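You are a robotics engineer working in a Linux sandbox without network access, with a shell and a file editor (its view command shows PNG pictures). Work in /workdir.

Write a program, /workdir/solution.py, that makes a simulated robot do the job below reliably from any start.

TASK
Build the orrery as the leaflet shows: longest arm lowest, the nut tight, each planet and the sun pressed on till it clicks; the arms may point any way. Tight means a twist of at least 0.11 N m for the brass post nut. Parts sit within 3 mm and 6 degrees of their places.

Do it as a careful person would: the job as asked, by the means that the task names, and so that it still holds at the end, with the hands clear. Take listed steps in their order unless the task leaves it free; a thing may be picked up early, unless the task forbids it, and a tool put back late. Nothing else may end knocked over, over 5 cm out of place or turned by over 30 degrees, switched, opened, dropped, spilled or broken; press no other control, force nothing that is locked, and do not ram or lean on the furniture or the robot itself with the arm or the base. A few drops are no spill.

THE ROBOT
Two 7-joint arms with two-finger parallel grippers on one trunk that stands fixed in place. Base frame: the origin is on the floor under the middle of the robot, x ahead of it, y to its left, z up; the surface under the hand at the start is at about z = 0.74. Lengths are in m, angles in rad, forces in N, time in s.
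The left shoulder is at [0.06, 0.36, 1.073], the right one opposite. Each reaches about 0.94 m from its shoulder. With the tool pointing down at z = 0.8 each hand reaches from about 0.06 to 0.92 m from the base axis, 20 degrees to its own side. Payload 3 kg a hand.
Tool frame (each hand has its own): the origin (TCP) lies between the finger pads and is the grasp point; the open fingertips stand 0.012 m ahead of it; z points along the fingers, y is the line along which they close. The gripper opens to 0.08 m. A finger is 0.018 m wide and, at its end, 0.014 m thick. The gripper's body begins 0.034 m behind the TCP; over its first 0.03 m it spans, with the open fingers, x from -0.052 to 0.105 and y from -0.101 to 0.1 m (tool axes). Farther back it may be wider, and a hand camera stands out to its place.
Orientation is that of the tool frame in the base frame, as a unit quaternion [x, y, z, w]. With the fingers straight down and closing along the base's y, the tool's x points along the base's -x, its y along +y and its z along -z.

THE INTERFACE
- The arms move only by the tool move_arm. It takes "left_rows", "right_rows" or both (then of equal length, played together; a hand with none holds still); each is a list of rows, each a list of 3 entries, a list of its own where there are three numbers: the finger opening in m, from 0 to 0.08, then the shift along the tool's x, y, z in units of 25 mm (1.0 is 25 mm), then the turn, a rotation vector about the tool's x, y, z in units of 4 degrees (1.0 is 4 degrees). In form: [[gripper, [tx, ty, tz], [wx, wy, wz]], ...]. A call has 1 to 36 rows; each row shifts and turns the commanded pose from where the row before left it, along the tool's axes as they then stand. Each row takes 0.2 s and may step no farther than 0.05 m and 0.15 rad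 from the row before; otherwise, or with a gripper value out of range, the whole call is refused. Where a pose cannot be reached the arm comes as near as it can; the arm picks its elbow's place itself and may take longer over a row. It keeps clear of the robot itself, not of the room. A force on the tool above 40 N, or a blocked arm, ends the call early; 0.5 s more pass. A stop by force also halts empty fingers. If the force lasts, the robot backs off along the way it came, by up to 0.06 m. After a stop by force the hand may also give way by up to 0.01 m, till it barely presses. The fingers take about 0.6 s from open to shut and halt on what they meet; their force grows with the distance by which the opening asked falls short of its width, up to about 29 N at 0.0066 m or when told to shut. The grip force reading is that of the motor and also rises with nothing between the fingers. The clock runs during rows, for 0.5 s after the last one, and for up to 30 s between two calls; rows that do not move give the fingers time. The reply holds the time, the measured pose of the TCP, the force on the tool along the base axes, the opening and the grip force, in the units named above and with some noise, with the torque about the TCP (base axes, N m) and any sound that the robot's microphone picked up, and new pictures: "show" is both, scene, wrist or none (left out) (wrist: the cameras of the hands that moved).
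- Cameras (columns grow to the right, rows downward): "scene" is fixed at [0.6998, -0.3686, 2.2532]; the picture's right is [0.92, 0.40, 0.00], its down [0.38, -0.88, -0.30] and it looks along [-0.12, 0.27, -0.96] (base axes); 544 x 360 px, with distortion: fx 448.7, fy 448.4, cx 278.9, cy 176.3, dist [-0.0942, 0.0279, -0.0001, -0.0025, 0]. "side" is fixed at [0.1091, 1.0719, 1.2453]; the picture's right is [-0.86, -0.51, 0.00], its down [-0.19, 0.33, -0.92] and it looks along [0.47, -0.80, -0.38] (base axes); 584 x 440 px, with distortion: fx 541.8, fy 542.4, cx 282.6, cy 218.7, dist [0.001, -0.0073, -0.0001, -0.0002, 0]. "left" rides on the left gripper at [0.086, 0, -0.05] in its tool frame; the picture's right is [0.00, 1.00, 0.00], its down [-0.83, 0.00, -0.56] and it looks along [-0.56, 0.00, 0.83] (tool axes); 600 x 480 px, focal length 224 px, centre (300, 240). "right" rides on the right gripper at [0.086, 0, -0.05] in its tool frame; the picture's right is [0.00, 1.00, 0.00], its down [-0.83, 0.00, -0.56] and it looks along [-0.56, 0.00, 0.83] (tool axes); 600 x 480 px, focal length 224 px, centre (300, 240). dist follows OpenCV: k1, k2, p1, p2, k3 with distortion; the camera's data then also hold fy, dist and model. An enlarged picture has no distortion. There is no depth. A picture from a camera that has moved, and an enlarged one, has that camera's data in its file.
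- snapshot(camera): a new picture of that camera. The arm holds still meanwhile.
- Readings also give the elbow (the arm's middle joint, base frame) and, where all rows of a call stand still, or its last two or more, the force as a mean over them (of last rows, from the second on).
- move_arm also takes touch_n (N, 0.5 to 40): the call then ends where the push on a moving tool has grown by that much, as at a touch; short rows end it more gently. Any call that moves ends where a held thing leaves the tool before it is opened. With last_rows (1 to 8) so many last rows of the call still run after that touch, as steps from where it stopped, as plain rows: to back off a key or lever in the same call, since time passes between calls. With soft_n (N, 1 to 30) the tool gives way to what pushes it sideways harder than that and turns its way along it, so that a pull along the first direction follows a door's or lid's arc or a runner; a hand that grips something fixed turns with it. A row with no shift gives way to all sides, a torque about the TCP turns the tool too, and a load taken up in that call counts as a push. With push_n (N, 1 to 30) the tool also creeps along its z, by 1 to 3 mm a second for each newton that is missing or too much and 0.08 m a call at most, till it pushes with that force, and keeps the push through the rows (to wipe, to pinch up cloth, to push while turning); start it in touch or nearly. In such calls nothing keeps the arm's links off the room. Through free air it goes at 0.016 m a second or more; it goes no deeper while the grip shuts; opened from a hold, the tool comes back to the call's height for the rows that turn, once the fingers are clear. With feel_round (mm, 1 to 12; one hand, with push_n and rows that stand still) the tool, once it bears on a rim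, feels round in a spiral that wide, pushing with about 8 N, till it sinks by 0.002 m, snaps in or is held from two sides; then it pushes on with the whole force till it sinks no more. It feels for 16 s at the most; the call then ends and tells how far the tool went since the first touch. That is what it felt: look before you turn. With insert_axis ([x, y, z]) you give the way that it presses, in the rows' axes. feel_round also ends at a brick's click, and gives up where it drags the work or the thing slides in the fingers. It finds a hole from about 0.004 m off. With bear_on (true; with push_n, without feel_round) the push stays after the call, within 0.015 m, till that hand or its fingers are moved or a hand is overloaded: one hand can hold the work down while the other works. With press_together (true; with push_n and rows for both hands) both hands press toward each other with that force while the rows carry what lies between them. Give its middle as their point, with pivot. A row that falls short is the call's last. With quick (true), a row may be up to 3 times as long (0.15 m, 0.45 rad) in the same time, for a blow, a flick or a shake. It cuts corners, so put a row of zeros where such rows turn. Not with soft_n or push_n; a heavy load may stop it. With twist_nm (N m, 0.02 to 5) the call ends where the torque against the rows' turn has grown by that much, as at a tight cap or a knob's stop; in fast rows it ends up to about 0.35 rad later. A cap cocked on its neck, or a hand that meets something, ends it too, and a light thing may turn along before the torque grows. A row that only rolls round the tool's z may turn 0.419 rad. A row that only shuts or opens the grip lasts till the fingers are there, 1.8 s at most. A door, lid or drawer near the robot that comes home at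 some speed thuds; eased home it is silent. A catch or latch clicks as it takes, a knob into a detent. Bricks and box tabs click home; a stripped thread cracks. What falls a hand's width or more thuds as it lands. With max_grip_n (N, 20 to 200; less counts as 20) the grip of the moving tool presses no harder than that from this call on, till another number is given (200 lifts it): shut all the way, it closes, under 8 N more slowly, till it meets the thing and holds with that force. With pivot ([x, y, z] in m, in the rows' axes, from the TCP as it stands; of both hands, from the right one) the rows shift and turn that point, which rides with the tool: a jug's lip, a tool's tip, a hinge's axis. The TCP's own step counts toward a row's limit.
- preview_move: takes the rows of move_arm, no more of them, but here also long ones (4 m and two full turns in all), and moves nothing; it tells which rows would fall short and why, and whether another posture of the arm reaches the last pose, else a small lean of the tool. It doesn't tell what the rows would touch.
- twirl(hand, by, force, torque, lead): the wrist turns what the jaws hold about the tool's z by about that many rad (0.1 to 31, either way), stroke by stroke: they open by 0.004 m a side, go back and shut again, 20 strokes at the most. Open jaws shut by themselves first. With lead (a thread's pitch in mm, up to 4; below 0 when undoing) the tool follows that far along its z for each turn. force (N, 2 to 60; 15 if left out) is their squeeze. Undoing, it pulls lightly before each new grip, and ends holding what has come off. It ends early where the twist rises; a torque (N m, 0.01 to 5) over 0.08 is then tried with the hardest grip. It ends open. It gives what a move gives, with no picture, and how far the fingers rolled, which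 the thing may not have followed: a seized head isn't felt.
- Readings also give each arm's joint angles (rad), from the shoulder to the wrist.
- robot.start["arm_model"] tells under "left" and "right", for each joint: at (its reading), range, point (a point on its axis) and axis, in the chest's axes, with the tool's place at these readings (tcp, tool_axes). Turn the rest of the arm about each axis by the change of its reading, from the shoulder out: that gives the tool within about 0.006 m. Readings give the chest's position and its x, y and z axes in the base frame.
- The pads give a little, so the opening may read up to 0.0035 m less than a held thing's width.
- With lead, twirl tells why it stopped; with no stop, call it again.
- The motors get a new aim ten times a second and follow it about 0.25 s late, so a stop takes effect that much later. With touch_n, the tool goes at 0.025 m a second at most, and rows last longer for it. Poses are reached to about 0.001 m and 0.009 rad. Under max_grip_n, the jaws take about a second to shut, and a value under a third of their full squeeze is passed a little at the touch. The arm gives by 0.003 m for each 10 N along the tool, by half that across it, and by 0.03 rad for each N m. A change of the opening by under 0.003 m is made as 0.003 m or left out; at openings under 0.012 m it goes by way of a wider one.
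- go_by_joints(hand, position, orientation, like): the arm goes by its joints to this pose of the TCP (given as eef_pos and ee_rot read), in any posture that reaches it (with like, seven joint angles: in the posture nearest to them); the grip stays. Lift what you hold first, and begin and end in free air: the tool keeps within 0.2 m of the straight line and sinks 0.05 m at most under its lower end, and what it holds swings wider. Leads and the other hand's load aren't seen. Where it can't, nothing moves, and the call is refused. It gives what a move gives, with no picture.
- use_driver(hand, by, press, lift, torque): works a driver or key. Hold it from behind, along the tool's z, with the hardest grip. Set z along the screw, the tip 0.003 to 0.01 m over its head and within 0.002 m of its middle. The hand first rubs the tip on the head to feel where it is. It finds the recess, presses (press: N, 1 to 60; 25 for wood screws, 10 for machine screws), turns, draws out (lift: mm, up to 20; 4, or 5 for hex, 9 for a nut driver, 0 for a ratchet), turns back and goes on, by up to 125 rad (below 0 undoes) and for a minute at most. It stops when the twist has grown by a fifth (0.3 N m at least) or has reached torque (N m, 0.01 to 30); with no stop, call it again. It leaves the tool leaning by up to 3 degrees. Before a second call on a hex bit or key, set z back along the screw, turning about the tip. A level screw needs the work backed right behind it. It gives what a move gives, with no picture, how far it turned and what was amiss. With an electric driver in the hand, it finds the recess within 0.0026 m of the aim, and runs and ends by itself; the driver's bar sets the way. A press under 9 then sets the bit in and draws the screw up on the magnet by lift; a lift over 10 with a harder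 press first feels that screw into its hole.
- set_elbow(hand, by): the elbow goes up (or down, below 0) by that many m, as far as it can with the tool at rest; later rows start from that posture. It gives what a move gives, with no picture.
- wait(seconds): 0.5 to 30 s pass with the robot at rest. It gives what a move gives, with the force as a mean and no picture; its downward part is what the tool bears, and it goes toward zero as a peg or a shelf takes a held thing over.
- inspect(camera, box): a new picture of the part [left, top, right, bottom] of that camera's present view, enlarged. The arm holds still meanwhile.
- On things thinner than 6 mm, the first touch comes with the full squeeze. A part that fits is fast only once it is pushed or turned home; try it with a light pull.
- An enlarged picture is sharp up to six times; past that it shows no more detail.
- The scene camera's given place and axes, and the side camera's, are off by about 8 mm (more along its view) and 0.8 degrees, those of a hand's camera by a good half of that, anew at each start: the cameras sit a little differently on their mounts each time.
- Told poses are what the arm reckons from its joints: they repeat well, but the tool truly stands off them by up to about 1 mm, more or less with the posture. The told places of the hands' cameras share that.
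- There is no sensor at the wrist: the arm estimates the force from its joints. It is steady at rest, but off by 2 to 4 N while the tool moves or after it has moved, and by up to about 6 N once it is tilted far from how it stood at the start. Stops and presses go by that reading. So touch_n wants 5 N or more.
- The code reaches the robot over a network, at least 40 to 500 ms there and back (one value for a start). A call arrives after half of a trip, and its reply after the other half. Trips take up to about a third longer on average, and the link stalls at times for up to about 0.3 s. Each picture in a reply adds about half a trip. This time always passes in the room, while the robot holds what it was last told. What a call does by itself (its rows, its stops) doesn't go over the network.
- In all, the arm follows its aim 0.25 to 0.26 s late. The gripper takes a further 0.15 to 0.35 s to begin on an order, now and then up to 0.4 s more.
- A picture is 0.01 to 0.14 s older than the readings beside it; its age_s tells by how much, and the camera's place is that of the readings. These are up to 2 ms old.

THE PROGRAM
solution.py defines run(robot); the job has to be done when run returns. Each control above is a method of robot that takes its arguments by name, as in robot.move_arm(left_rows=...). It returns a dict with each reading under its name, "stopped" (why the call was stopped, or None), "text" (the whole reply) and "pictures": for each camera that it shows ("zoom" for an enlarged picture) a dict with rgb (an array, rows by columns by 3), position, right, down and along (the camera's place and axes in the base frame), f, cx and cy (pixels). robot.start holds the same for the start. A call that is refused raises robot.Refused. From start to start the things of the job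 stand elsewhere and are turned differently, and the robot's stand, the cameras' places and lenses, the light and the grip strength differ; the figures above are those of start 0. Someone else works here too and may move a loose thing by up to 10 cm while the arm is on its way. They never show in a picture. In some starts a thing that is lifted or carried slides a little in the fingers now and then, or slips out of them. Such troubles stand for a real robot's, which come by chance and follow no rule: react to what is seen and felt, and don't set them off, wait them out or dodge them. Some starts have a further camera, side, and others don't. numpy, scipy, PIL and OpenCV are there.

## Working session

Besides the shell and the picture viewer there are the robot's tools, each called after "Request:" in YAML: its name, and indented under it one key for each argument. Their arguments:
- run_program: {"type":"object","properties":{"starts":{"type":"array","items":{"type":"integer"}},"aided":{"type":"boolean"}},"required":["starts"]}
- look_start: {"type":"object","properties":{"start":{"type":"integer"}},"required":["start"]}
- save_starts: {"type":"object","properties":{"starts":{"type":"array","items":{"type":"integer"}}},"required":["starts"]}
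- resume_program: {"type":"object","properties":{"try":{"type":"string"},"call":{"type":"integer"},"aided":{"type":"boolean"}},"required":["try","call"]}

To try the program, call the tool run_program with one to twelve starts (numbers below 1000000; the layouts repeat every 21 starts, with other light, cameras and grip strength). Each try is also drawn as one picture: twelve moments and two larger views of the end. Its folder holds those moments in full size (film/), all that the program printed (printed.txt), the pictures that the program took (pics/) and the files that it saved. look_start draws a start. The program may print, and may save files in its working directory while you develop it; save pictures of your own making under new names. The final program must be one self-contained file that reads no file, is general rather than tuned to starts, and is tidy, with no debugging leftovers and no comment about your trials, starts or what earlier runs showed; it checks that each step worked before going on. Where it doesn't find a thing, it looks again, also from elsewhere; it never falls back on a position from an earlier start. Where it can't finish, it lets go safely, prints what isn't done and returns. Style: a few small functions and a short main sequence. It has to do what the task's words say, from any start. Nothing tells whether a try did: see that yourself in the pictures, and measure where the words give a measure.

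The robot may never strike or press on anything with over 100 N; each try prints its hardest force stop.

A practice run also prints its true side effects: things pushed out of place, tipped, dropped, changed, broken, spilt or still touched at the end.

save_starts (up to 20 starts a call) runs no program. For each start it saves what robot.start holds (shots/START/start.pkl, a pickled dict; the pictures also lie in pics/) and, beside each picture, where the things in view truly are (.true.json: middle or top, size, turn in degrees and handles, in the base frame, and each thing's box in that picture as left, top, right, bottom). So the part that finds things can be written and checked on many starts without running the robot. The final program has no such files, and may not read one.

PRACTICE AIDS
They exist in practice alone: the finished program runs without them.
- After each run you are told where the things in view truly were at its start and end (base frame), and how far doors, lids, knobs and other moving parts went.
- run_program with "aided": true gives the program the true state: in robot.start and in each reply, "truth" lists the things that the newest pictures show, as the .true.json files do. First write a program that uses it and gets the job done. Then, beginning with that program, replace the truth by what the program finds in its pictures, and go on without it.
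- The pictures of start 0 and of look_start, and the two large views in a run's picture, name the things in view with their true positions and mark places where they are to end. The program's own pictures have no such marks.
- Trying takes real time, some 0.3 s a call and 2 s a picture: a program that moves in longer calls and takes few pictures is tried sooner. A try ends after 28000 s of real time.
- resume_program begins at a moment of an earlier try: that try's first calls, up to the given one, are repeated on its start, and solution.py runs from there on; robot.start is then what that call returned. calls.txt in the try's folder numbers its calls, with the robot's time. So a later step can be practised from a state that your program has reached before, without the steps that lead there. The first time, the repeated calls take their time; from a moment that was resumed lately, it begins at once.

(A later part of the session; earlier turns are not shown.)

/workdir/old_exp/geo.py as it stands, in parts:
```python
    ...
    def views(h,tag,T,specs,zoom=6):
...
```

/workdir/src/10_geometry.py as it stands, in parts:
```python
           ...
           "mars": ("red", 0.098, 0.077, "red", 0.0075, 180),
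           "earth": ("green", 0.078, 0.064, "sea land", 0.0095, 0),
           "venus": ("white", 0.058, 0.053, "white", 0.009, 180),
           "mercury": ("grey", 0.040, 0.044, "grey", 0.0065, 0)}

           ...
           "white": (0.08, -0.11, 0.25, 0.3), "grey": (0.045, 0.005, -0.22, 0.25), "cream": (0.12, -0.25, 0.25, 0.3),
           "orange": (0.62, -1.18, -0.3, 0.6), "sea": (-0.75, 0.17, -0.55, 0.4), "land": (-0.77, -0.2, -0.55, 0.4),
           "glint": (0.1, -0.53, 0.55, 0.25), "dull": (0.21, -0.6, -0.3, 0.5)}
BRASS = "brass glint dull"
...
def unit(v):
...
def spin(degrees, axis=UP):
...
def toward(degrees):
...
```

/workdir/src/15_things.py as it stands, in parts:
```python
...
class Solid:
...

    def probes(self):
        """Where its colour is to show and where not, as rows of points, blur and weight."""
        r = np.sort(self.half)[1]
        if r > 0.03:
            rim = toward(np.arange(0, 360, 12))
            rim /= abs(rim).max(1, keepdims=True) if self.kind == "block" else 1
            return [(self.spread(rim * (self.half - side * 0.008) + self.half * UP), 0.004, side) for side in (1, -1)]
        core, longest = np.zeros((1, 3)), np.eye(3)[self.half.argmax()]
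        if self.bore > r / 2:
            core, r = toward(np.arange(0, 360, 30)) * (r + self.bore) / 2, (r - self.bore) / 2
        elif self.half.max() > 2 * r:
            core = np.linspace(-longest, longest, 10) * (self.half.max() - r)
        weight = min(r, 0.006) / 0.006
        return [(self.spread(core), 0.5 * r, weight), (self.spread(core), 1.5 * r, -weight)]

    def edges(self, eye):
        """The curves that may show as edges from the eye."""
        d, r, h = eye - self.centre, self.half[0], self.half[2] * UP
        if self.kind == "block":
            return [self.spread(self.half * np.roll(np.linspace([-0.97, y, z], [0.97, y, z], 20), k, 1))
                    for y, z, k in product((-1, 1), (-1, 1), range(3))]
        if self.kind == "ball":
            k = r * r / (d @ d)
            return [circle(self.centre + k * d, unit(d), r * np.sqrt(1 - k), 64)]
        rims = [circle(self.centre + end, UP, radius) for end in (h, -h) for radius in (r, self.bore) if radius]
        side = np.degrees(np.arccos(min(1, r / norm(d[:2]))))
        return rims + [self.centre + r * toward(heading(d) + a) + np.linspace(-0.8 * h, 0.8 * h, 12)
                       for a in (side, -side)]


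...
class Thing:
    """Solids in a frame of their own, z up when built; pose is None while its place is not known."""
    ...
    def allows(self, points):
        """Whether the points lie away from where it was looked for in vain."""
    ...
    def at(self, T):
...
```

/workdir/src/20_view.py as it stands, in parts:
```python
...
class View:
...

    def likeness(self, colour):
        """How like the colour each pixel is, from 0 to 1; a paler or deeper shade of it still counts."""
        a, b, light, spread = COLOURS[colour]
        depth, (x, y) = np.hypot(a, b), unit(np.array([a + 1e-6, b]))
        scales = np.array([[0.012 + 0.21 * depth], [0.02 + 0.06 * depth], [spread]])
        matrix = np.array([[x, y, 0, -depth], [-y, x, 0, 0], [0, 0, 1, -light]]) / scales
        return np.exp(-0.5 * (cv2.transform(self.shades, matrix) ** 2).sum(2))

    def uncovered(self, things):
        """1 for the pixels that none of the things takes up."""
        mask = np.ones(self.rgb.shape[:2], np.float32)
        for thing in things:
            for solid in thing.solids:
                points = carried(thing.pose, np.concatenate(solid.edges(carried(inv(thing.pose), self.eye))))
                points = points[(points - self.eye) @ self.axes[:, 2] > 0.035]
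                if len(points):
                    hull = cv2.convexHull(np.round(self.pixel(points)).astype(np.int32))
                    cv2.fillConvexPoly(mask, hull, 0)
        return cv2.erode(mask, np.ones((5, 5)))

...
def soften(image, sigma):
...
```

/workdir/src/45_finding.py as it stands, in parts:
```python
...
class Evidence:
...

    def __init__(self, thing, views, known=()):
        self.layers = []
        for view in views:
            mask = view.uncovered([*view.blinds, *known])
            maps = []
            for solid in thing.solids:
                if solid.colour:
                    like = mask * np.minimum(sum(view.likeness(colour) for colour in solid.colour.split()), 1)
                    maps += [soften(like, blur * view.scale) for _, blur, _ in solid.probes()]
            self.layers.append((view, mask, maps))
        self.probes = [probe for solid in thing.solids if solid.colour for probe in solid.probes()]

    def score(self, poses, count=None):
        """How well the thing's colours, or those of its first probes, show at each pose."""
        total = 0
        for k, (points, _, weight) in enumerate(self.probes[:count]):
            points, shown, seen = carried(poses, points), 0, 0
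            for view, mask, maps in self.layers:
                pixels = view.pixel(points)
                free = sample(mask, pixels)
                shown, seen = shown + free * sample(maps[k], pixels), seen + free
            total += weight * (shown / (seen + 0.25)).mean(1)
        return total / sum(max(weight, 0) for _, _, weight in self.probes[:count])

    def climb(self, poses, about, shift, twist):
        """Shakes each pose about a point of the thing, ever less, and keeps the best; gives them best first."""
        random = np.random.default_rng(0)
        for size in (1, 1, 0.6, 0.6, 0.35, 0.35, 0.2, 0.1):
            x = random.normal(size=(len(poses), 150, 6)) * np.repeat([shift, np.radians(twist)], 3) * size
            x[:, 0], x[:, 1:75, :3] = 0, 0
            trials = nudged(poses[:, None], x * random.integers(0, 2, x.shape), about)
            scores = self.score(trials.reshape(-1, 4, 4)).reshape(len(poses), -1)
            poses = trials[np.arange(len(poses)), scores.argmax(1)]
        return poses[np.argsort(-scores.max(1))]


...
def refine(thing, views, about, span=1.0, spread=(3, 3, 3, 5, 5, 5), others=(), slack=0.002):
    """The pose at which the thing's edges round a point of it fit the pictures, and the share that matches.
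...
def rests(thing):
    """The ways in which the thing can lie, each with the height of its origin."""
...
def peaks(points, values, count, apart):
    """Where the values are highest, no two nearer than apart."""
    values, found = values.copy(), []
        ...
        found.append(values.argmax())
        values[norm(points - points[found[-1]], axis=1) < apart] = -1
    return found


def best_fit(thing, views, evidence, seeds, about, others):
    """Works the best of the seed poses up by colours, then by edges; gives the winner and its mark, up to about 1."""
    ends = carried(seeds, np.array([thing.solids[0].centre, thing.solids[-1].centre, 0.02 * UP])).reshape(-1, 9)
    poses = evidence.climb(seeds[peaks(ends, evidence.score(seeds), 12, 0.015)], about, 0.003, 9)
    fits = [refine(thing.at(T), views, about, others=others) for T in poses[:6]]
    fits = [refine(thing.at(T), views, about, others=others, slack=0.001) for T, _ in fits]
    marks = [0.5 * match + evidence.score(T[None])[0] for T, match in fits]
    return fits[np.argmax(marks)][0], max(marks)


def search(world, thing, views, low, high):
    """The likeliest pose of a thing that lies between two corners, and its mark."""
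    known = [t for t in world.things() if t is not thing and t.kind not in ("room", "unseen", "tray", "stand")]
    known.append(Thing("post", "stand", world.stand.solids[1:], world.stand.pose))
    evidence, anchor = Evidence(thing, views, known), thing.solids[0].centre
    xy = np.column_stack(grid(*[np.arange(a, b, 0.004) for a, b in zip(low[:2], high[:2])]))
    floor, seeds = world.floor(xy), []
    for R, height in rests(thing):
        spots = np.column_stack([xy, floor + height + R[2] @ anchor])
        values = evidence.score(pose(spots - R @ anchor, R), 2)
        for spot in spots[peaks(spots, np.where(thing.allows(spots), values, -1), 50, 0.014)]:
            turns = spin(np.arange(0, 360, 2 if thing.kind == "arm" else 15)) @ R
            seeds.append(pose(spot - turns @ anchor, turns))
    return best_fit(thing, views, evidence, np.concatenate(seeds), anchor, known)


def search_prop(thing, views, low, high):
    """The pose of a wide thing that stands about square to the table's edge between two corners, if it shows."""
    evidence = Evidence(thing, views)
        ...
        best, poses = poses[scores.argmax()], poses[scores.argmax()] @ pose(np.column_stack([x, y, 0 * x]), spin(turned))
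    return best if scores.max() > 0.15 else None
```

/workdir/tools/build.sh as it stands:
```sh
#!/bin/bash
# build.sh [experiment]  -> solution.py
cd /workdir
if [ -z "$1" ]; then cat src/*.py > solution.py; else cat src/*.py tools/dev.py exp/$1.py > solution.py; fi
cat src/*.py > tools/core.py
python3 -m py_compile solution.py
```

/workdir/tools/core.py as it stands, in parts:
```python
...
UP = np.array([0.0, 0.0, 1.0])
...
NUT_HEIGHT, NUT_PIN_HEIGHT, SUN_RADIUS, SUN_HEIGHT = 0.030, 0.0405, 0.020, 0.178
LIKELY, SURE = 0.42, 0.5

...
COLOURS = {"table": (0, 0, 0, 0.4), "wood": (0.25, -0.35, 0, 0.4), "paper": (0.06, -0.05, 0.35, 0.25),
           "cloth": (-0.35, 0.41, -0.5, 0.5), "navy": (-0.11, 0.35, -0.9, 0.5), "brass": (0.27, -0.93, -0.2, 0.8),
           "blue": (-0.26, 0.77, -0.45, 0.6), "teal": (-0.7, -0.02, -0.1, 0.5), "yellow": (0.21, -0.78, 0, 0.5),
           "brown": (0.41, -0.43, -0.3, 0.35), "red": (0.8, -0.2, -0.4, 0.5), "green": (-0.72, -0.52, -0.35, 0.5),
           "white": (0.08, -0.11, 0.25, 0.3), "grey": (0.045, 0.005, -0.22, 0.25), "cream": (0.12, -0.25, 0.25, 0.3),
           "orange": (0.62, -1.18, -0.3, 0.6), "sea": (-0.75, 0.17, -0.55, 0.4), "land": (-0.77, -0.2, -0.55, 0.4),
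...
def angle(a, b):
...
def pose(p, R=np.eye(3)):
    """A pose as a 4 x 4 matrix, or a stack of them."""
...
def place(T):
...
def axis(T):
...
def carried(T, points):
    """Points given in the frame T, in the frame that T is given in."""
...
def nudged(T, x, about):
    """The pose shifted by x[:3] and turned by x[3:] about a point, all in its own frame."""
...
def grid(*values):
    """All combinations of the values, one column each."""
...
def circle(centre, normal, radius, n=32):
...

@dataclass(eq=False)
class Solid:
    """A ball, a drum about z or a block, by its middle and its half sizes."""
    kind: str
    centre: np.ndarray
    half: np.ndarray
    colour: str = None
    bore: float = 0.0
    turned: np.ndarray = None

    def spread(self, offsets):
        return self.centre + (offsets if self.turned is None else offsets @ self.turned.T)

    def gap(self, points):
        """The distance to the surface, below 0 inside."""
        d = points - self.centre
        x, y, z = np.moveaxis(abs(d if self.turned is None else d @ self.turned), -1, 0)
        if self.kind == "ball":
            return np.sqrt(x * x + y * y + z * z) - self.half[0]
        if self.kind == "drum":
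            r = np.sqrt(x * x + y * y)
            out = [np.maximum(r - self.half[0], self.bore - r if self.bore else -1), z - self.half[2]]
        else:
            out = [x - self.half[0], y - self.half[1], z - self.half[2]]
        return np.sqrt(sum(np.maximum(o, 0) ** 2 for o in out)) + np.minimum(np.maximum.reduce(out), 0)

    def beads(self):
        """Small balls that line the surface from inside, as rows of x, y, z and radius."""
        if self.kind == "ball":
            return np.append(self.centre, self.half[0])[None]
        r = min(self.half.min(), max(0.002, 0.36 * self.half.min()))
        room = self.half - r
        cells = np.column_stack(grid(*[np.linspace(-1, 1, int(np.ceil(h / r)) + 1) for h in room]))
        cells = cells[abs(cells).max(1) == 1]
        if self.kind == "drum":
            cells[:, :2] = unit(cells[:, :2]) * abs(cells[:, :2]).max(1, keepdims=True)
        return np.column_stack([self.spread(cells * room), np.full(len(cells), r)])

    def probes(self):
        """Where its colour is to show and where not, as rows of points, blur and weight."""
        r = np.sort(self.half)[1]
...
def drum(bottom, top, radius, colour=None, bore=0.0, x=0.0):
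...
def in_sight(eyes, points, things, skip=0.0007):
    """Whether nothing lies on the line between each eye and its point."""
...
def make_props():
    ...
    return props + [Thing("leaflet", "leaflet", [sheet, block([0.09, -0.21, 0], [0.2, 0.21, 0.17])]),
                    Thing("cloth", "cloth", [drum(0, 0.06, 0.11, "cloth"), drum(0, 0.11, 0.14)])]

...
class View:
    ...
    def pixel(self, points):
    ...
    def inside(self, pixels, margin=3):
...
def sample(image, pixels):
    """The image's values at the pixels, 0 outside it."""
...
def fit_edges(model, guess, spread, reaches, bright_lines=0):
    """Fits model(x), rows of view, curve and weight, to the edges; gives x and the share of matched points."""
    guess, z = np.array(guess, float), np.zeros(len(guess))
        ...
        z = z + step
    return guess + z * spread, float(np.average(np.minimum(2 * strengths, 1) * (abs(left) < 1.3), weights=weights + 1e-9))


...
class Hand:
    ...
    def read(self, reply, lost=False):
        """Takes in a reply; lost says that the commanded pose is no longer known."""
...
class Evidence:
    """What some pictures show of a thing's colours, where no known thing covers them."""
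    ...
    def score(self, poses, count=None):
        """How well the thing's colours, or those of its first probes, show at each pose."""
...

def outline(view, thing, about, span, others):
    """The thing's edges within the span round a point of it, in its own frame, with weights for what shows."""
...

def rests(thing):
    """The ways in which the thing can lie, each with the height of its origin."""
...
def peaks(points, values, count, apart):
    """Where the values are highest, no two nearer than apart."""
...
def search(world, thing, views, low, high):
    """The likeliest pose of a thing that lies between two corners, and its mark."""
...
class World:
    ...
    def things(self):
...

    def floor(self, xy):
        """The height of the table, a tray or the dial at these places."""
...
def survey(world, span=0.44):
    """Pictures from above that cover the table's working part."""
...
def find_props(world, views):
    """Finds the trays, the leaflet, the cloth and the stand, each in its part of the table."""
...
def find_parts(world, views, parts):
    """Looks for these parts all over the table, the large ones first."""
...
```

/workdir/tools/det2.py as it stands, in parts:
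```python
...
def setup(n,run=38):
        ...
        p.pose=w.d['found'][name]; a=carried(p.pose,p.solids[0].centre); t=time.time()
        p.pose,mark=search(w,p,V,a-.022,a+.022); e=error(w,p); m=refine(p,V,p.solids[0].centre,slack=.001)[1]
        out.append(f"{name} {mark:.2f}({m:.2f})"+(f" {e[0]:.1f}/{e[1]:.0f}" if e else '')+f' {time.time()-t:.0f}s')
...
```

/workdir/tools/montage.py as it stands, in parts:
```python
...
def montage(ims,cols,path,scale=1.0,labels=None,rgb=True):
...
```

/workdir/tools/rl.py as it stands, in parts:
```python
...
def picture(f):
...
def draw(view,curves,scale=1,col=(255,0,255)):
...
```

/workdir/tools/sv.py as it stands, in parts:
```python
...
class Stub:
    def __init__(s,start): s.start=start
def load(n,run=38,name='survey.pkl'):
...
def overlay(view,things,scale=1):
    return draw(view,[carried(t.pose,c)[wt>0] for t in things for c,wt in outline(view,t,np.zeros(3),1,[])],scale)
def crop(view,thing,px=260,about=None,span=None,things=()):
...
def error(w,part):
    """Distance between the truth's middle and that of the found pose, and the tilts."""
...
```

View /workdir/view/a.png

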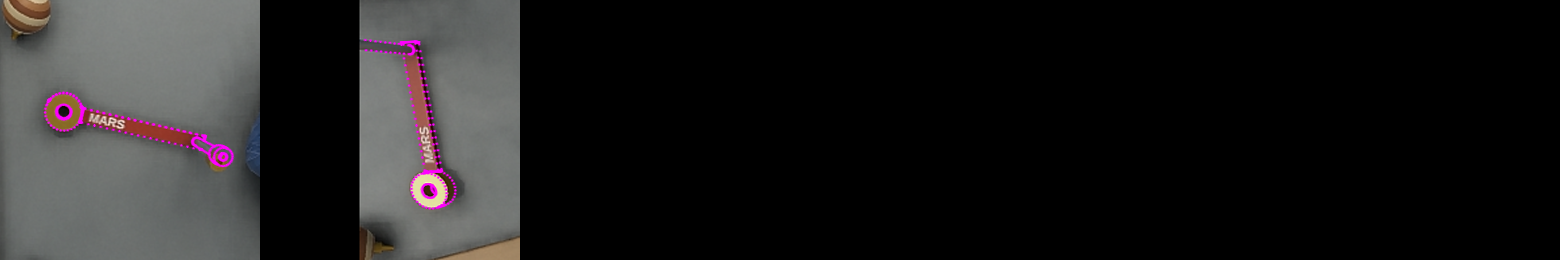

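```bash
cd /workdir/tools && cat > t3.py <<'EOF'
from det2 import *
w=setup(12)
for p in w.parts.values():
    if p.kind!='stand' and p.name not in ('neptune arm','uranus arm','saturn arm','jupiter arm'): p.pose=None
p=w.parts['mars arm']; t=[t for k,t in w.truth.items() if 'mars arm' in k][0]; c=np.array(t['centre'])
T,mark=search(w,p,w.S,c-.1,c+.1); print(mark,place(T))
G,mark=search(w,p,w.S,w.corner + [-0.03, 0.01, 0], w.corner + [0.68, 1.35, 0]); print(mark,place(G))
known=[t for t in w.things() if t.kind not in ("room", "unseen", "tray", "stand")]
e=Evidence(p,w.S,known); print(e.score(np.array([T,G]),2),e.score(np.array([T,G])))
xy=np.column_stack(grid(*[np.arange(a, b, 0.004) for a, b in zip(w.corner[:2]+[-.03,.01], w.corner[:2]+[.68,1.35])]))
spots=np.column_stack([xy,w.floor(xy)+.0055]); v=e.score(pose(spots-[0,0,.0055]),2); k=peaks(spots,v,200,.014); print(np.round(v[k][::10],2),[i for i,j in enumerate(k) if norm(spots[j]-place(T))<.012])
for V in w.S:
    if V.inside(V.pixel(place(T))): print(np.round(sample(V.shades,V.pixel(circle(carried(T,[0,0,.011]),UP,.009,4))),2).tolist())
EOF
OMP_NUM_THREADS=1 python3 t3.py | sed 's/00000[0-9]*//g; s/9999[0-9]*/9/g'
```

```text
0.6073579186053129 [0.4679 0.6168 0.7419]
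0.41024326394488597 [0.545  0.4231 0.7652]
[0.3757 0.4831] [0.1646 0.2897]
[0.53 0.25 0.2  0.15 0.09 0.06 0.05 0.02 0.01 0.01 0.01 0.01 0.01 0.01 0.01 0.   0.   0.   0.   0.  ] [5]
[[0.28, -0.99, -0.25], [0.28, -1.0, -0.259], [0.28, -0.98, -0.28], [0.28, -0.99, -0.28]]
[[0.05, -0.3, 0.67], [0.05, -0.31, 0.67], [0.039, -0.34, 0.66], [0.039, -0.33, 0.66]]
[[0.0, 0.0, 0.0], [0.28, -0.99, -0.209], [0.289, -0.98, -0.23], [0.0, 0.0, 0.0]]
```

```bash
cd /workdir/tools && cat > t3.py <<'EOF'
from det2 import *
im=np.full((600,600,3),255,np.uint8)
for n in (0,1,12,13):
    w=load(n)
    for key,col in (('earth ball',(0,160,0)),('uranus ball',(0,160,255)),('earth arm',(255,0,0))):
        t=[t for k,t in w.truth.items() if key in k][0]; c=np.array(t['centre'])
        if 'arm' in key: continue
        for v in w.S:
            if not v.inside(v.pixel(c),20): continue
            u=v.pixel(c); g=np.column_stack(grid(np.arange(-20,21),np.arange(-20,21)))+u; S=sample(v.shades,g); S=S[S[:,0]<-.3]
            for a,b,_ in S[::4]: cv2.circle(im,(int((a+1.1)*500),int(300-b*500)),1,col,-1)
for k in ('sea','land','teal','green'):
    a,b=COLOURS[k][:2]; cv2.circle(im,(int((a+1.1)*500),int(300-b*500)),6,(0,0,0),2)
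for a,b in ((-.49,.32),(-.6,-.45)): cv2.circle(im,(int((a+1.1)*500),int(300-b*500)),6,(255,0,0),2)
montage([im],1,'/workdir/view/a.png',.7)
EOF
OMP_NUM_THREADS=1 python3 t3.py
```

```text
(no output)
```

View /workdir/view/a.png

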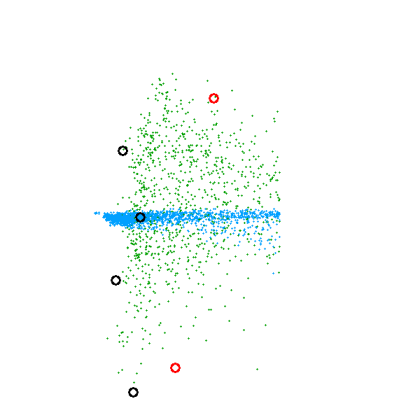

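```bash
cd /workdir && python3 - <<'EOF'
import re
def sub(path,old,new):
    s=open(path).read(); assert s.count(old)==1,(path,old,s.count(old)); open(path,'w').write(s.replace(old,new))
sub('src/10_geometry.py','"sea land", 0.0095','"sea shoal shore land", 0.0095')
sub('src/10_geometry.py','"grey", 0.0065, 0)','"grey", 0.007, 0)')
sub('src/10_geometry.py','''"sea": (-0.75, 0.17, -0.55, 0.4), "land": (-0.77, -0.2, -0.55, 0.4),
           "glint"''','''"sea": (-0.52, 0.32, -0.5, 0.4), "shoal": (-0.66, 0.17, -0.5, 0.4),
           "shore": (-0.7, -0.2, -0.5, 0.4), "land": (-0.62, -0.45, -0.5, 0.4),
           "glint"''')
s=open('src/15_things.py').read()
a=s.index('    def probes(self):'); b=s.index('    def edges(self, eye):')
s=s[:a]+'''    def probes(self):
        """Where its colour is to show and where not, each as points and a blur; and how much that counts."""
        r = np.sort(self.half)[1]
        if r > 0.03:
            rim = toward(np.arange(0, 360, 12))
            rim /= abs(rim).max(1, keepdims=True) if self.kind == "block" else 1
            return [(self.spread(rim * (self.half + out) + self.half * UP), 0.004) for out in (-0.008, 0.008)], 1
        core, longest = np.zeros((1, 3)), np.eye(3)[self.half.argmax()]
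        if self.bore > r / 2:
            core, r = toward(np.arange(0, 360, 30)) * (r + self.bore) / 2, (r - self.bore) / 2
        elif self.half.max() > 2 * r:
            core = np.linspace(-longest, longest, 10) * (self.half.max() - r)
        return [(self.spread(core), 0.5 * r), (self.spread(core), 1.5 * r)], min(r, 0.006) ** 2

'''+s[b:]
open('src/15_things.py','w').write(s)
s=open('src/45_finding.py').read()
a=s.index('    def __init__(self, thing, views, known=()):'); b=s.index('    def climb(')
s=s[:a]+'''    def __init__(self, thing, views, known=()):
        self.views, self.masks = views, [view.uncovered([*view.blinds, *known]) for view in views]
        self.probes = [(*solid.probes(), solid.colour) for solid in thing.solids if solid.colour]
        self.maps = [[[soften(like, blur * view.scale) for _, blur in spots]
                      for view, mask in zip(views, self.masks) for like in [mask * view.likeness(colours)]]
                     for spots, _, colours in self.probes]

    def score(self, poses, count=None):
        """How well the colours of the thing's solids, or of its first ones, show at each pose.

        As glare can wash a colour out, a picture that shows it counts more than one that does not."""
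        scores = []
        for (spots, _, _), maps in zip(self.probes[:count], self.maps):
            inner, outer = (carried(poses, points) for points, _ in spots)
            shown, seen = 0, 0.25
            for view, mask, (here, around) in zip(self.views, self.masks, maps):
                pixels = view.pixel(inner)
                stands_out = sample(here, pixels) - sample(around, view.pixel(outer))
                weight = sample(mask, pixels) * (1 + 3 * np.maximum(stands_out, 0))
                shown, seen = shown + weight * stands_out, seen + weight
            scores.append(np.sqrt(np.maximum((shown / seen).mean(1) + 0.02, 0)))
        return np.average(scores, 0, [weight for _, weight, _ in self.probes[:count]])

'''+s[b:]
a=s.index('def best_fit('); b=s.index('def search_prop(')
s=s[:a]+'''def best_fit(thing, views, evidence, seeds, about, others):
    """Works groups of seed poses up by colours, then by edges; gives the winner and its mark, up to about 1."""
    ends, poses = np.array([thing.solids[0].centre, thing.solids[-1].centre]), []
    for group in seeds:
        poses.append(group[peaks(carried(group, ends) @ np.eye(3) * [[1], [0.3]], evidence.score(group), 12 // len(seeds), 0.012)])
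    poses = [*evidence.climb(np.concatenate(poses), about, 0.003, 9)[:6], *[best for group in poses for best in group[:2]]]
    fits = [refine(thing.at(T), views, about, others=others) for T in poses]
    fits = [refine(thing.at(T), views, about, others=others, slack=0.001) for T, _ in fits]
    marks = [0.5 * match + 0.7 * evidence.score(T[None])[0] for T, match in fits]
    return fits[np.argmax(marks)][0], max(marks)


def search(world, thing, views, low, high):
    """The likeliest pose of a thing that lies between two corners, and its mark."""
    known = [t for t in world.things() if t is not thing and t.kind not in ("room", "unseen", "tray", "stand")]
    known.append(Thing("post", "stand", world.stand.solids[1:], world.stand.pose))
    evidence, anchor = Evidence(thing, views, known), thing.solids[0].centre
    xy = np.column_stack(grid(*[np.arange(a, b, 0.004) for a, b in zip(low[:2], high[:2])]))
    floor, seeds = world.floor(xy), []
    for R, height in rests(thing):
        spots = np.column_stack([xy, floor + height + R[2] @ anchor])
        values = np.where(thing.allows(spots), evidence.score(pose(spots - R @ anchor, R), 1), -1)
        turns = spin(np.arange(0, 360, 2 if thing.kind == "arm" else 15)) @ R
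        seeds.append(pose(spots[peaks(spots, values, 40, 0.014)][:, None] - turns @ anchor, turns).reshape(-1, 4, 4))
    return best_fit(thing, views, evidence, seeds, anchor, known)


'''+s[b:]
s=s.replace('peaks(carried(group, ends) @ np.eye(3) * [[1], [0.3]], evidence','peaks(carried(group, ends) * [[1], [0.3]], evidence')
s=s.replace("values[norm(points - points[found[-1]], axis=1) < apart] = -1","values[norm((points - points[found[-1]]).reshape(len(points), -1), axis=1) < apart] = -1")
s=s.replace("return best if scores.max() > 0.15 else None","return best if scores.max() > 0.27 else None")
open('src/45_finding.py','w').write(s)
s=open('src/20_view.py').read()
a=s.index('    def likeness('); b=s.index('    def uncovered(')
s=s[:a]+'''    def likeness(self, colours):
        """How like one of the colours each pixel is, from 0 to 1; a paler or deeper shade still counts."""
        total = 0
        for a, b, light, spread in (COLOURS[name] for name in colours.split()):
            depth, (x, y) = np.hypot(a, b), unit(np.array([a + 1e-6, b]))
            scales = np.array([[0.012 + 0.21 * depth], [0.02 + 0.06 * depth], [spread]])
            matrix = np.array([[x, y, 0, -depth], [-y, x, 0, 0], [0, 0, 1, -light]]) / scales
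            total += np.exp(-0.5 * (cv2.transform(self.shades, matrix) ** 2).sum(2))
        return np.minimum(total, 1)

'''+s[b:]
open('src/20_view.py','w').write(s)
EOF
cat > tools/sub.py <<'EOF'
def sub(path,old,new):
    path='/workdir/src/'+[f for f in __import__('os').listdir('/workdir/src') if f.startswith(str(path))][0]
    s=open(path).read(); assert s.count(old)==1,(path,old,s.count(old)); open(path,'w').write(s.replace(old,new))
def between(path,first,after,new):
    path='/workdir/src/'+[f for f in __import__('os').listdir('/workdir/src') if f.startswith(str(path))][0]
    s=open(path).read(); assert s.count(first)==1,(first,s.count(first)); a=s.index(first); b=s.index(after,a+1) if after else len(s); open(path,'w').write(s[:a]+new+s[b:])
EOF
cat > tools/det1.py <<'EOF'
from sv import *
import time,core
run=int(sys.argv[1])
for n in [int(a) for a in sys.argv[2:]]:
    w=load(n,run); w.unseen=[]; V=w.S; t=time.time(); find_props(w,V)
    out=[]; ims=[]; search0=search
    def spy(w,p,V,lo,hi):
        T,mark=search0(w,p,V,lo,hi); q=p.at(T); e=error(w,q)
        out.append(f"{p.name[:3]}{'A'*(p.kind=='arm')} {mark:.2f}"+(f" {e[0]:.0f}/{e[1]:.0f}" if e and (e[0]>4 or abs(e[1])>15) else ''))
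        v=max(V,key=lambda v:v.inside(v.pixel(place(T)),15)-norm(v.eye-place(T)))
        if not e or e[0]>4 or abs(e[1])>15: ims.append(crop(v,q,px=160))
        return T,mark
    core.search=spy; find_parts(w,V,[p for p in w.parts.values() if p is not w.stand])
    print(n,' | '.join(out),f'{time.time()-t:.0f}s',flush=True)
    montage(ims,10,f'/workdir/view/det{n}.png')
EOF
tools/build.sh survey; cd tools; export OMP_NUM_THREADS=1; python3 det2.py & python3 det1.py 38 0 1; wait;  python3 det1.py 38 12 & python3 det1.py 38 13; wait
```

```text
0 neptune 0.80(0.65) 1.2/5 1s | uranus 0.85(0.78) 0.3/1 1s | saturn 0.70(0.65) 1.2/1 2s | jupiter 0.75(0.70) 1.1/4 1s | mars 0.74(0.62) 1.0/0 1s | earth 0.69(0.64) 0.7/0 1s | venus 0.83(0.73) 1s | mercury 0.74(0.71) 1s | nut 0.87(0.79) 1s | sun 0.91(0.95) 0s | ring 0.71(0.60) 1.2/0 1s
12 neptune 0.73(0.52) 2.1/-3 1s | uranus 0.81(0.82) 0.3/-1 1s | saturn 0.74(0.68) 2.5/0 2s | jupiter 0.70(0.68) 1.2/10 1s | mars 0.71(0.60) 1.2/-0 1s | earth 0.68(0.82) 0.6/-2 1s | venus 0.65(0.54) 1s | mercury 0.70(0.60) 1s | nut 0.80(0.65) 1s | sun 0.87(0.89) 0s | ring 0.85(0.80) 1.2/0 1s
0 nepA 0.88 | uraA 0.87 | satA 0.86 | jupA 0.77 | marA 0.84 | earA 0.81 | venA 0.94 | merA 0.84 | sun 0.93 | rin 0.89 | jup 0.75 | sat 0.83 | nut 0.93 | ura 0.89 | nep 0.88 | ear 0.80 | ven 0.93 | mar 0.82 | mer 0.72 64s
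1 nepA 0.75 5/1 | uraA 0.73 | satA 0.74 | jupA 0.84 8/3 | marA 0.72 | earA 0.67 9/2 | venA 0.82 6/0 | merA 0.69 5/3 | sun 0.74 | rin 0.77 9/1 | jup 0.71 5/-4 | sat 0.82 3/30 | nut 0.79 | ura 0.78 6/3 | nep 0.74 9/12 | ear 0.73 6/3 | ven 0.82 | mar 0.72 9/17 | mer 0.69 69s
12 nepA 0.85 | uraA 0.88 | satA 0.92 | jupA 0.81 | marA 0.50 287/94 | earA 0.81 | venA 0.78 | merA 0.75 | sun 0.89 | rin 0.85 | jup 0.80 | sat 0.84 | nut 0.66 | ura 0.89 | nep 0.88 | ear 0.82 | ven 0.90 | mar 0.72 | mer 0.84 66s
13 nepA 0.87 5/0 | uraA 0.66 6/2 | satA 0.79 6/-0 | jupA 0.74 7/0 | marA 0.71 6/2 | earA 0.63 6/6 | venA 0.81 4/1 | merA 0.72 6/0 | sun 0.96 | rin 0.77 7/1 | jup 0.73 4/-33 | sat 0.71 1/-79 | nut 0.82 | ura 0.76 9/29 | nep 0.60 12/-14 | ear 0.77 | ven 0.69 | mar 0.62 15/12 | mer 0.73 69s
```

```bash
cd /workdir/tools
cat > t3.py <<'EOF'
from det2 import *
w=setup(12)
for p in w.parts.values():
    if p.kind!='stand' and p.name not in ('neptune arm','uranus arm','saturn arm','jupiter arm'): p.pose=None
p=w.parts['mars arm']; t=[t for k,t in w.truth.items() if 'mars arm' in k][0]; c=np.array(t['centre'])
T,mark=search(w,p,w.S,c-.1,c+.1); print(mark,place(T),angle(axis(T),UP))
known=[t for t in w.things() if t.kind not in ("room", "unseen", "tray", "stand")]
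e=Evidence(p,w.S,known); print([e.score(np.array([T]),k) for k in (1,2,3)])
print([ (np.round(place(q.pose),2).tolist(),q.name) for q in w.props])
ims=[]
for v,m,maps in zip(e.views,e.masks,e.maps[1]):
    if v.inside(v.pixel(place(T)),-30): ims+=[v.rgb*(.4+.6*m[...,None]),255*maps[0]]
montage([i.astype(np.uint8) for i in ims],4,'/workdir/view/a.png',.5)
EOF
OMP_NUM_THREADS=1 python3 t3.py
```

```text
0.7261528833320223 [0.4679 0.6168 0.7419] 2.8977186261014967
[array([0.669]), array([0.5364]), array([0.4054])]
[([0.5, 0.44, 0.74], 'left tray'), ([0.5, -0.2, 0.74], 'right tray'), ([0.68, 0.15, 0.74], 'leaflet'), ([0.49, 0.85, 0.74], 'cloth')]
```

View /workdir/view/a.png

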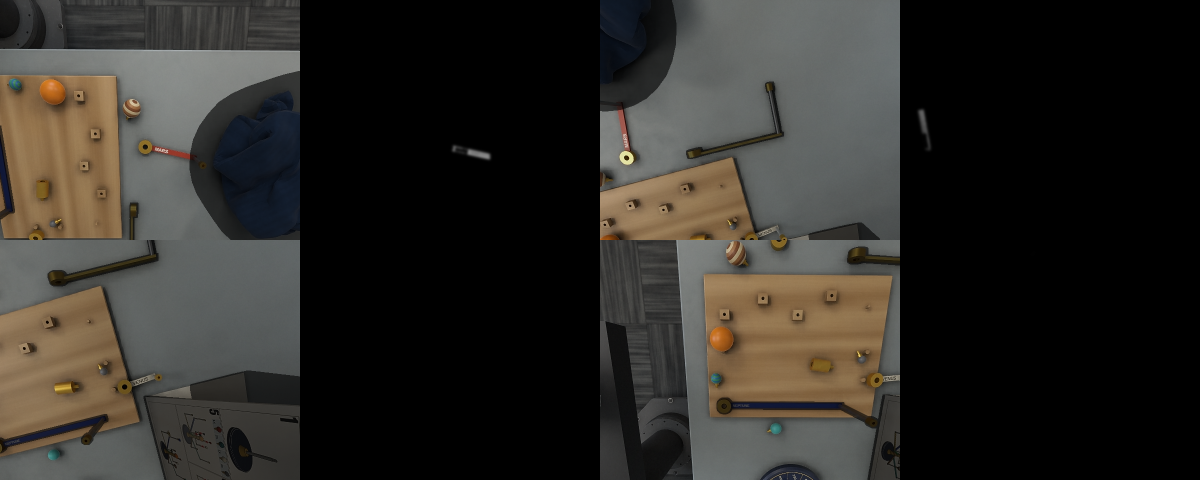

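```bash
cd /workdir/tools && cat > t3.py <<'EOF'
from det2 import *
ims=[]
for n in (0,12):
    w=setup(n); c=w.props[3]; c.solids=[drum(0,.03,.125),drum(0,.06,.09)]; c.__dict__.pop('bounds',None)
    print(place(c.pose)-w.corner)
    V=[v for v in w.V if v.inside(v.pixel(place(c.pose)),-80) and v.hand.side=='left']
    V=sorted(V,key=lambda v:v.eye[2])
    for v in V[:1]+V[-3:]: ims.append(draw(v,[carried(c.pose,circle(z*UP,UP,r,80)) for z,r in ((0,.125),(.03,.125),(.06,.09))]))
montage(ims,4,'/workdir/view/a.png',.6)
EOF
OMP_NUM_THREADS=1 python3 t3.py
```

```text
[0.198  1.3799 0.    ]
[0.1997 1.378  0.    ]
```

View /workdir/view/a.png

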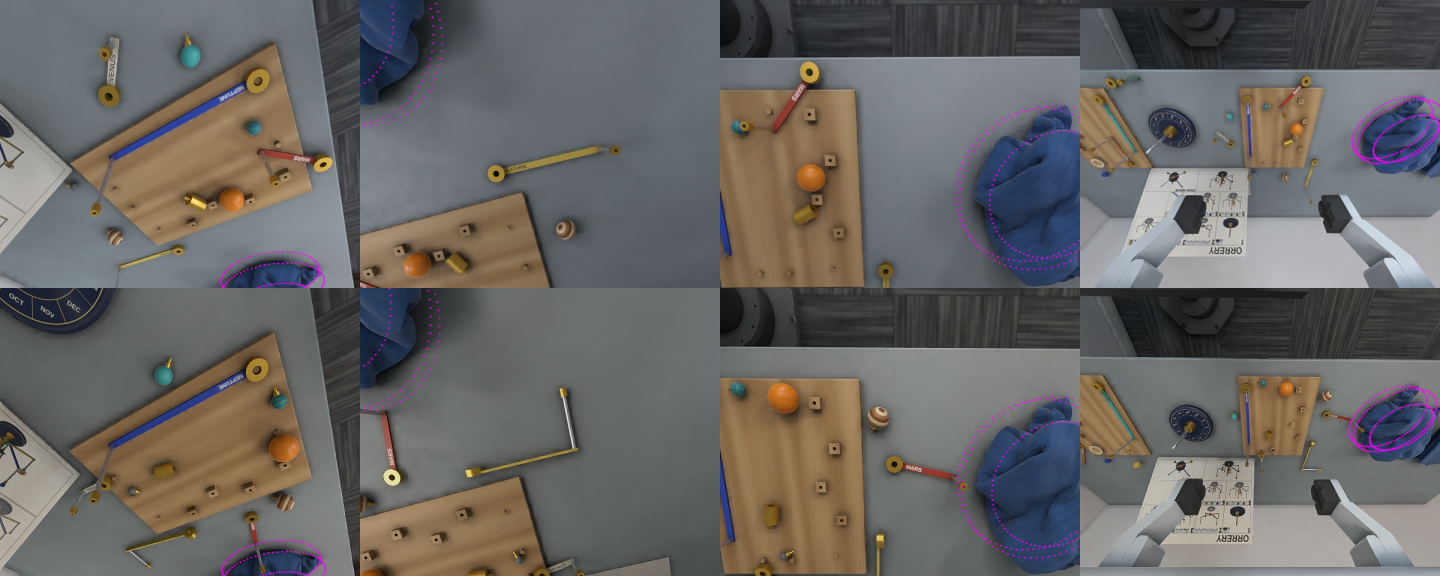

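```bash
cd /workdir/tools && python3 - <<'EOF'
from sub import *
sub(15,'[drum(0, 0.06, 0.11, "cloth"), drum(0, 0.11, 0.14)]','[drum(0, 0.06, 0.11, "cloth"), drum(0, 0.035, 0.125), drum(0, 0.085, 0.09)]')
sub(20,'''gives x and the share of matched points."""''','''gives x and how well each point matches."""''')
sub(20,'''    return guess + z * spread, float(np.average(np.minimum(2 * strengths, 1) * (abs(left) < 1.3), weights=weights + 1e-9))
''','''    return guess + z * spread, np.ma.array(np.minimum(2 * strengths, 1) * (abs(left) < 1.3), mask=weights == 0)
''')
EOF
grep -n "fit_edges\|refine(" ../src/*.py
```

```text
../src/20_view.py:105:def fit_edges(model, guess, spread, reaches, bright_lines=0):
../src/40_calib.py:15:    return fit_edges(lambda x: dial_rings(view, x), guess + shifts[best], 0.003, (5, 3, 2), 2)
../src/40_calib.py:53:    x, _ = fit_edges(rings, [*x[:3], 0, 0, 0, *x[3:], dial[2]], spread, (6, 4, 3), 2 * len(seen))
../src/40_calib.py:54:    x, match = fit_edges(rings_and_pads, x, spread, (16, 10, 6, 3, 2), 2 * len(seen))
../src/45_finding.py:56:def refine(thing, views, about, span=1.0, spread=(3, 3, 3, 5, 5, 5), others=(), slack=0.002):
../src/45_finding.py:69:    x, match = fit_edges(model, np.zeros(6), spread * np.repeat([0.001, np.radians(1)], 3), reaches)
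../src/45_finding.py:100:    fits = [refine(thing.at(T), views, about, others=others) for T in poses]
../src/45_finding.py:101:    fits = [refine(thing.at(T), views, about, others=others, slack=0.001) for T, _ in fits]
../src/50_world.py:187:            part.pose = refine(part.at(best), [view], np.zeros(3), spread=(0.3, 0.3, 0.3, 0.7, 1, 2))[0]
```

```bash
cd /workdir/tools && python3 - <<'EOF'
from sub import *
sub(20,'''gives x and how well each point matches."""''','''gives x and the share of matched points."""''')
sub(20,'''    return guess + z * spread, np.ma.array(np.minimum(2 * strengths, 1) * (abs(left) < 1.3), mask=weights == 0)
''','''    return guess + z * spread, float(np.average(np.minimum(2 * strengths, 1) * (abs(left) < 1.3), weights=weights + 1e-9))
''')
between(45,'def outline(','def rests(','''@dataclass
class Patch:
    """The piece of a thing within the span round a point of it; the spread, in mm and degrees, tells how sure its pose is."""
    thing: Thing
    about: np.ndarray
    span: float = 1.0
    spread: tuple = (3, 3, 3, 5, 5, 5)

    def outline(self, view, others):
        """Its edges in the thing's frame, with weights for what shows of them."""
        T, curves = self.thing.pose, []
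        for curve in (c for solid in self.thing.solids for c in solid.edges(carried(inv(T), view.eye))):
            pixels = view.pixel(carried(T, curve))
            weight = np.minimum(norm(np.gradient(pixels, axis=0), axis=1) / 3, 1) * view.inside(pixels)
            curves.append((curve, weight * (norm(curve - self.about, axis=1) < self.span)))
        points, weights = (np.concatenate(column) for column in zip(*curves))
        some = np.flatnonzero(weights)
        if len(some):
            weights[some] *= in_sight(view.eye, carried(T, points[some]), [self.thing, *view.blinds, *others])
        parts = np.split(weights, np.cumsum([len(curve) for curve, _ in curves])[:-1])
        return [(curve, weight) for (curve, _), weight in zip(curves, parts) if weight.any()]


def refine(patches, views, others=(), slack=0.002):
    """The poses at which the patches' edges, looked for within the slack, fit the pictures; and the share that matches.

    Each later picture may shift a little, so that its rays meet those of the first."""
    curves = [(k, view, *edge) for k, patch in enumerate(patches) for view in views for edge in patch.outline(view, others)]
    if not curves:
        return [patch.thing.pose for patch in patches], 0.0
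    views = list(dict.fromkeys(view for _, view, _, _ in curves))
    middle = carried(patches[0].thing.pose, patches[0].about)
    skews = unit(np.cross(views[0].eye - middle, [view.eye - middle for view in views]))

    def poses(x):
        return [nudged(patch.thing.pose, x[6 * k:6 * k + 6], patch.about) for k, patch in enumerate(patches)]

    def model(x):
        T, shifts = poses(x), dict(zip(views, x[-len(views):, None] * skews))
        return [(view, carried(T[k], curve) + shifts[view], weight) for k, view, curve, weight in curves]

    spread = np.append([patch.spread * np.repeat([0.001, np.radians(1)], 3) for patch in patches], [0.0004] * len(views))
    reaches = np.round(np.geomspace(np.clip(slack * max(view.scale for view in views), 4, 24), 2, 4))
    x, match = fit_edges(model, 0 * spread, spread, reaches)
    return poses(x), match


''')
between(45,'def best_fit(','def search(','''def best_fit(thing, views, evidence, seeds, about, others):
    """Works groups of seed poses up by colours, then by edges; gives the winner and its mark, up to about 1."""
    ends = np.array([thing.solids[0].centre, thing.solids[-1].centre])
    seeds = [group[peaks(carried(group, ends) * [[1], [0.3]], evidence.score(group), 12 // len(seeds), 0.012)] for group in seeds]
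    twist = 0 if thing.kind == "sun" else 9
    poses = [*evidence.climb(np.concatenate(seeds), about, 0.003, twist)[:5], *[T for group in seeds for T in group[:2]]]
    fits = []
    for T in poses:
        for slack in (0.002, 0.001):
            (T,), match = refine([Patch(thing.at(T), about)], views, others, slack)
        fits.append((T, 0.5 * match + 0.7 * evidence.score(T[None])[0]))
    return max(fits, key=lambda fit: fit[1])


''')
sub(45,'''    known = [t for t in world.things() if t is not thing and t.kind not in ("room", "unseen", "tray", "stand")]
    known.append(Thing("post", "stand", world.stand.solids[1:], world.stand.pose))
''','''    known = world.covers(thing)
''')
sub(45,'''    return best_fit(thing, views, evidence, seeds, anchor, known)''','''    seeds += [] if thing.pose is None else [thing.pose[None]]
    return best_fit(thing, views, evidence, seeds, anchor, known)''')
sub(50,'''    def floor(self, xy):''','''    def covers(self, *shown):
        """The things that may hide these in a picture."""
        post = Thing("post", "stand", self.stand.solids[1:], self.stand.pose)
        return [t for t in self.things() + [post] * (self.stand not in shown)
                if t is post or t not in shown and t.kind not in ("room", "unseen", "tray", "cloth", "stand")]

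    def floor(self, xy):''')
sub(50,"part.pose = refine(part.at(best), [view], np.zeros(3), spread=(0.3, 0.3, 0.3, 0.7, 1, 2))[0]","(part.pose,), _ = refine([Patch(part.at(best), np.zeros(3), spread=(0.3, 0.3, 0.3, 0.7, 1, 2))], [view])")
sub(10,"LIKELY, SURE = 0.42, 0.5","LIKELY, SURE = 0.5, 0.58")
EOF
sed -i 's/outline(view,t,np.zeros(3),1,\[\])/Patch(t,np.zeros(3)).outline(view,[])/g' sv.py
sed -i 's/m=refine(p,V,p.solids\[0\].centre,slack=.001)\[1\]/m=refine([Patch(p,p.solids[0].centre)],V,slack=.001)[1]/; s/if not V or p.kind==.arm.: continue/if not V: continue/' det2.py
./build.sh survey; export OMP_NUM_THREADS=1; python3 det2.py & python3 det1.py 38 12; wait
```

```text
0 neptune arm 0.88(0.87) 0.6/0 2s | neptune 0.81(0.67) 1.4/0 1s | uranus arm 0.84(0.88) 0.7/0 2s | uranus 0.87(0.82) 0.2/1 1s | saturn arm 0.85(0.76) 1.1/0 2s | saturn 0.75(0.75) 1.0/0 2s | jupiter arm 0.79(0.80) 0.8/1 2s | jupiter 0.76(0.73) 1.0/5 1s | mars arm 0.81(0.90) 0.8/0 2s | mars 0.78(0.68) 0.9/-1 1s | earth arm 0.85(0.88) 1.1/0 2s | earth 0.72(0.69) 0.9/2 1s | venus arm 0.91(0.90) 0.5/0 2s | venus 0.82(0.73) 1s | mercury arm 0.86(0.89) 1.4/0 2s | mercury 0.74(0.73) 1s | nut 0.91(0.83) 1s | sun 0.90(0.92) 0s | ring 0.85(0.88) 1.2/0 1s
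12 neptune arm 0.87(0.88) 0.3/0 2s | neptune 0.79(0.63) 1.9/-0 1s | uranus arm 0.87(0.90) 1.3/0 2s | uranus 0.82(0.83) 0.1/-1 1s | saturn arm 0.88(0.86) 1.1/0 2s | saturn 0.77(0.73) 2.4/0 1s | jupiter arm 0.79(0.71) 1.1/0 2s | jupiter 0.75(0.76) 0.5/-3 1s | mars 0.75(0.68) 1.3/2 1s | earth arm 0.79(0.80) 0.7/-1 2s | earth 0.70(0.87) 0.5/-2 1s | venus arm 0.89(0.90) 1.0/-0 2s | venus 0.63(0.53) 1s | mercury arm 0.80(0.76) 1.6/0 2s | mercury 0.77(0.73) 1s | nut 0.89(0.80) 1s | sun 0.88(0.89) 0s | ring 0.88(0.88) 1.1/0 1s
12 nepA 0.86 | uraA 0.88 | satA 0.92 | jupA 0.83 | marA 0.84 | earA 0.81 | venA 0.88 | merA 0.77 | sun 0.91 | rin 0.88 | jup 0.81 | sat 0.85 | nut 0.93 | ura 0.90 | nep 0.88 | ear 0.83 | ven 0.90 | mar 0.73 | mer 0.84 69s
```

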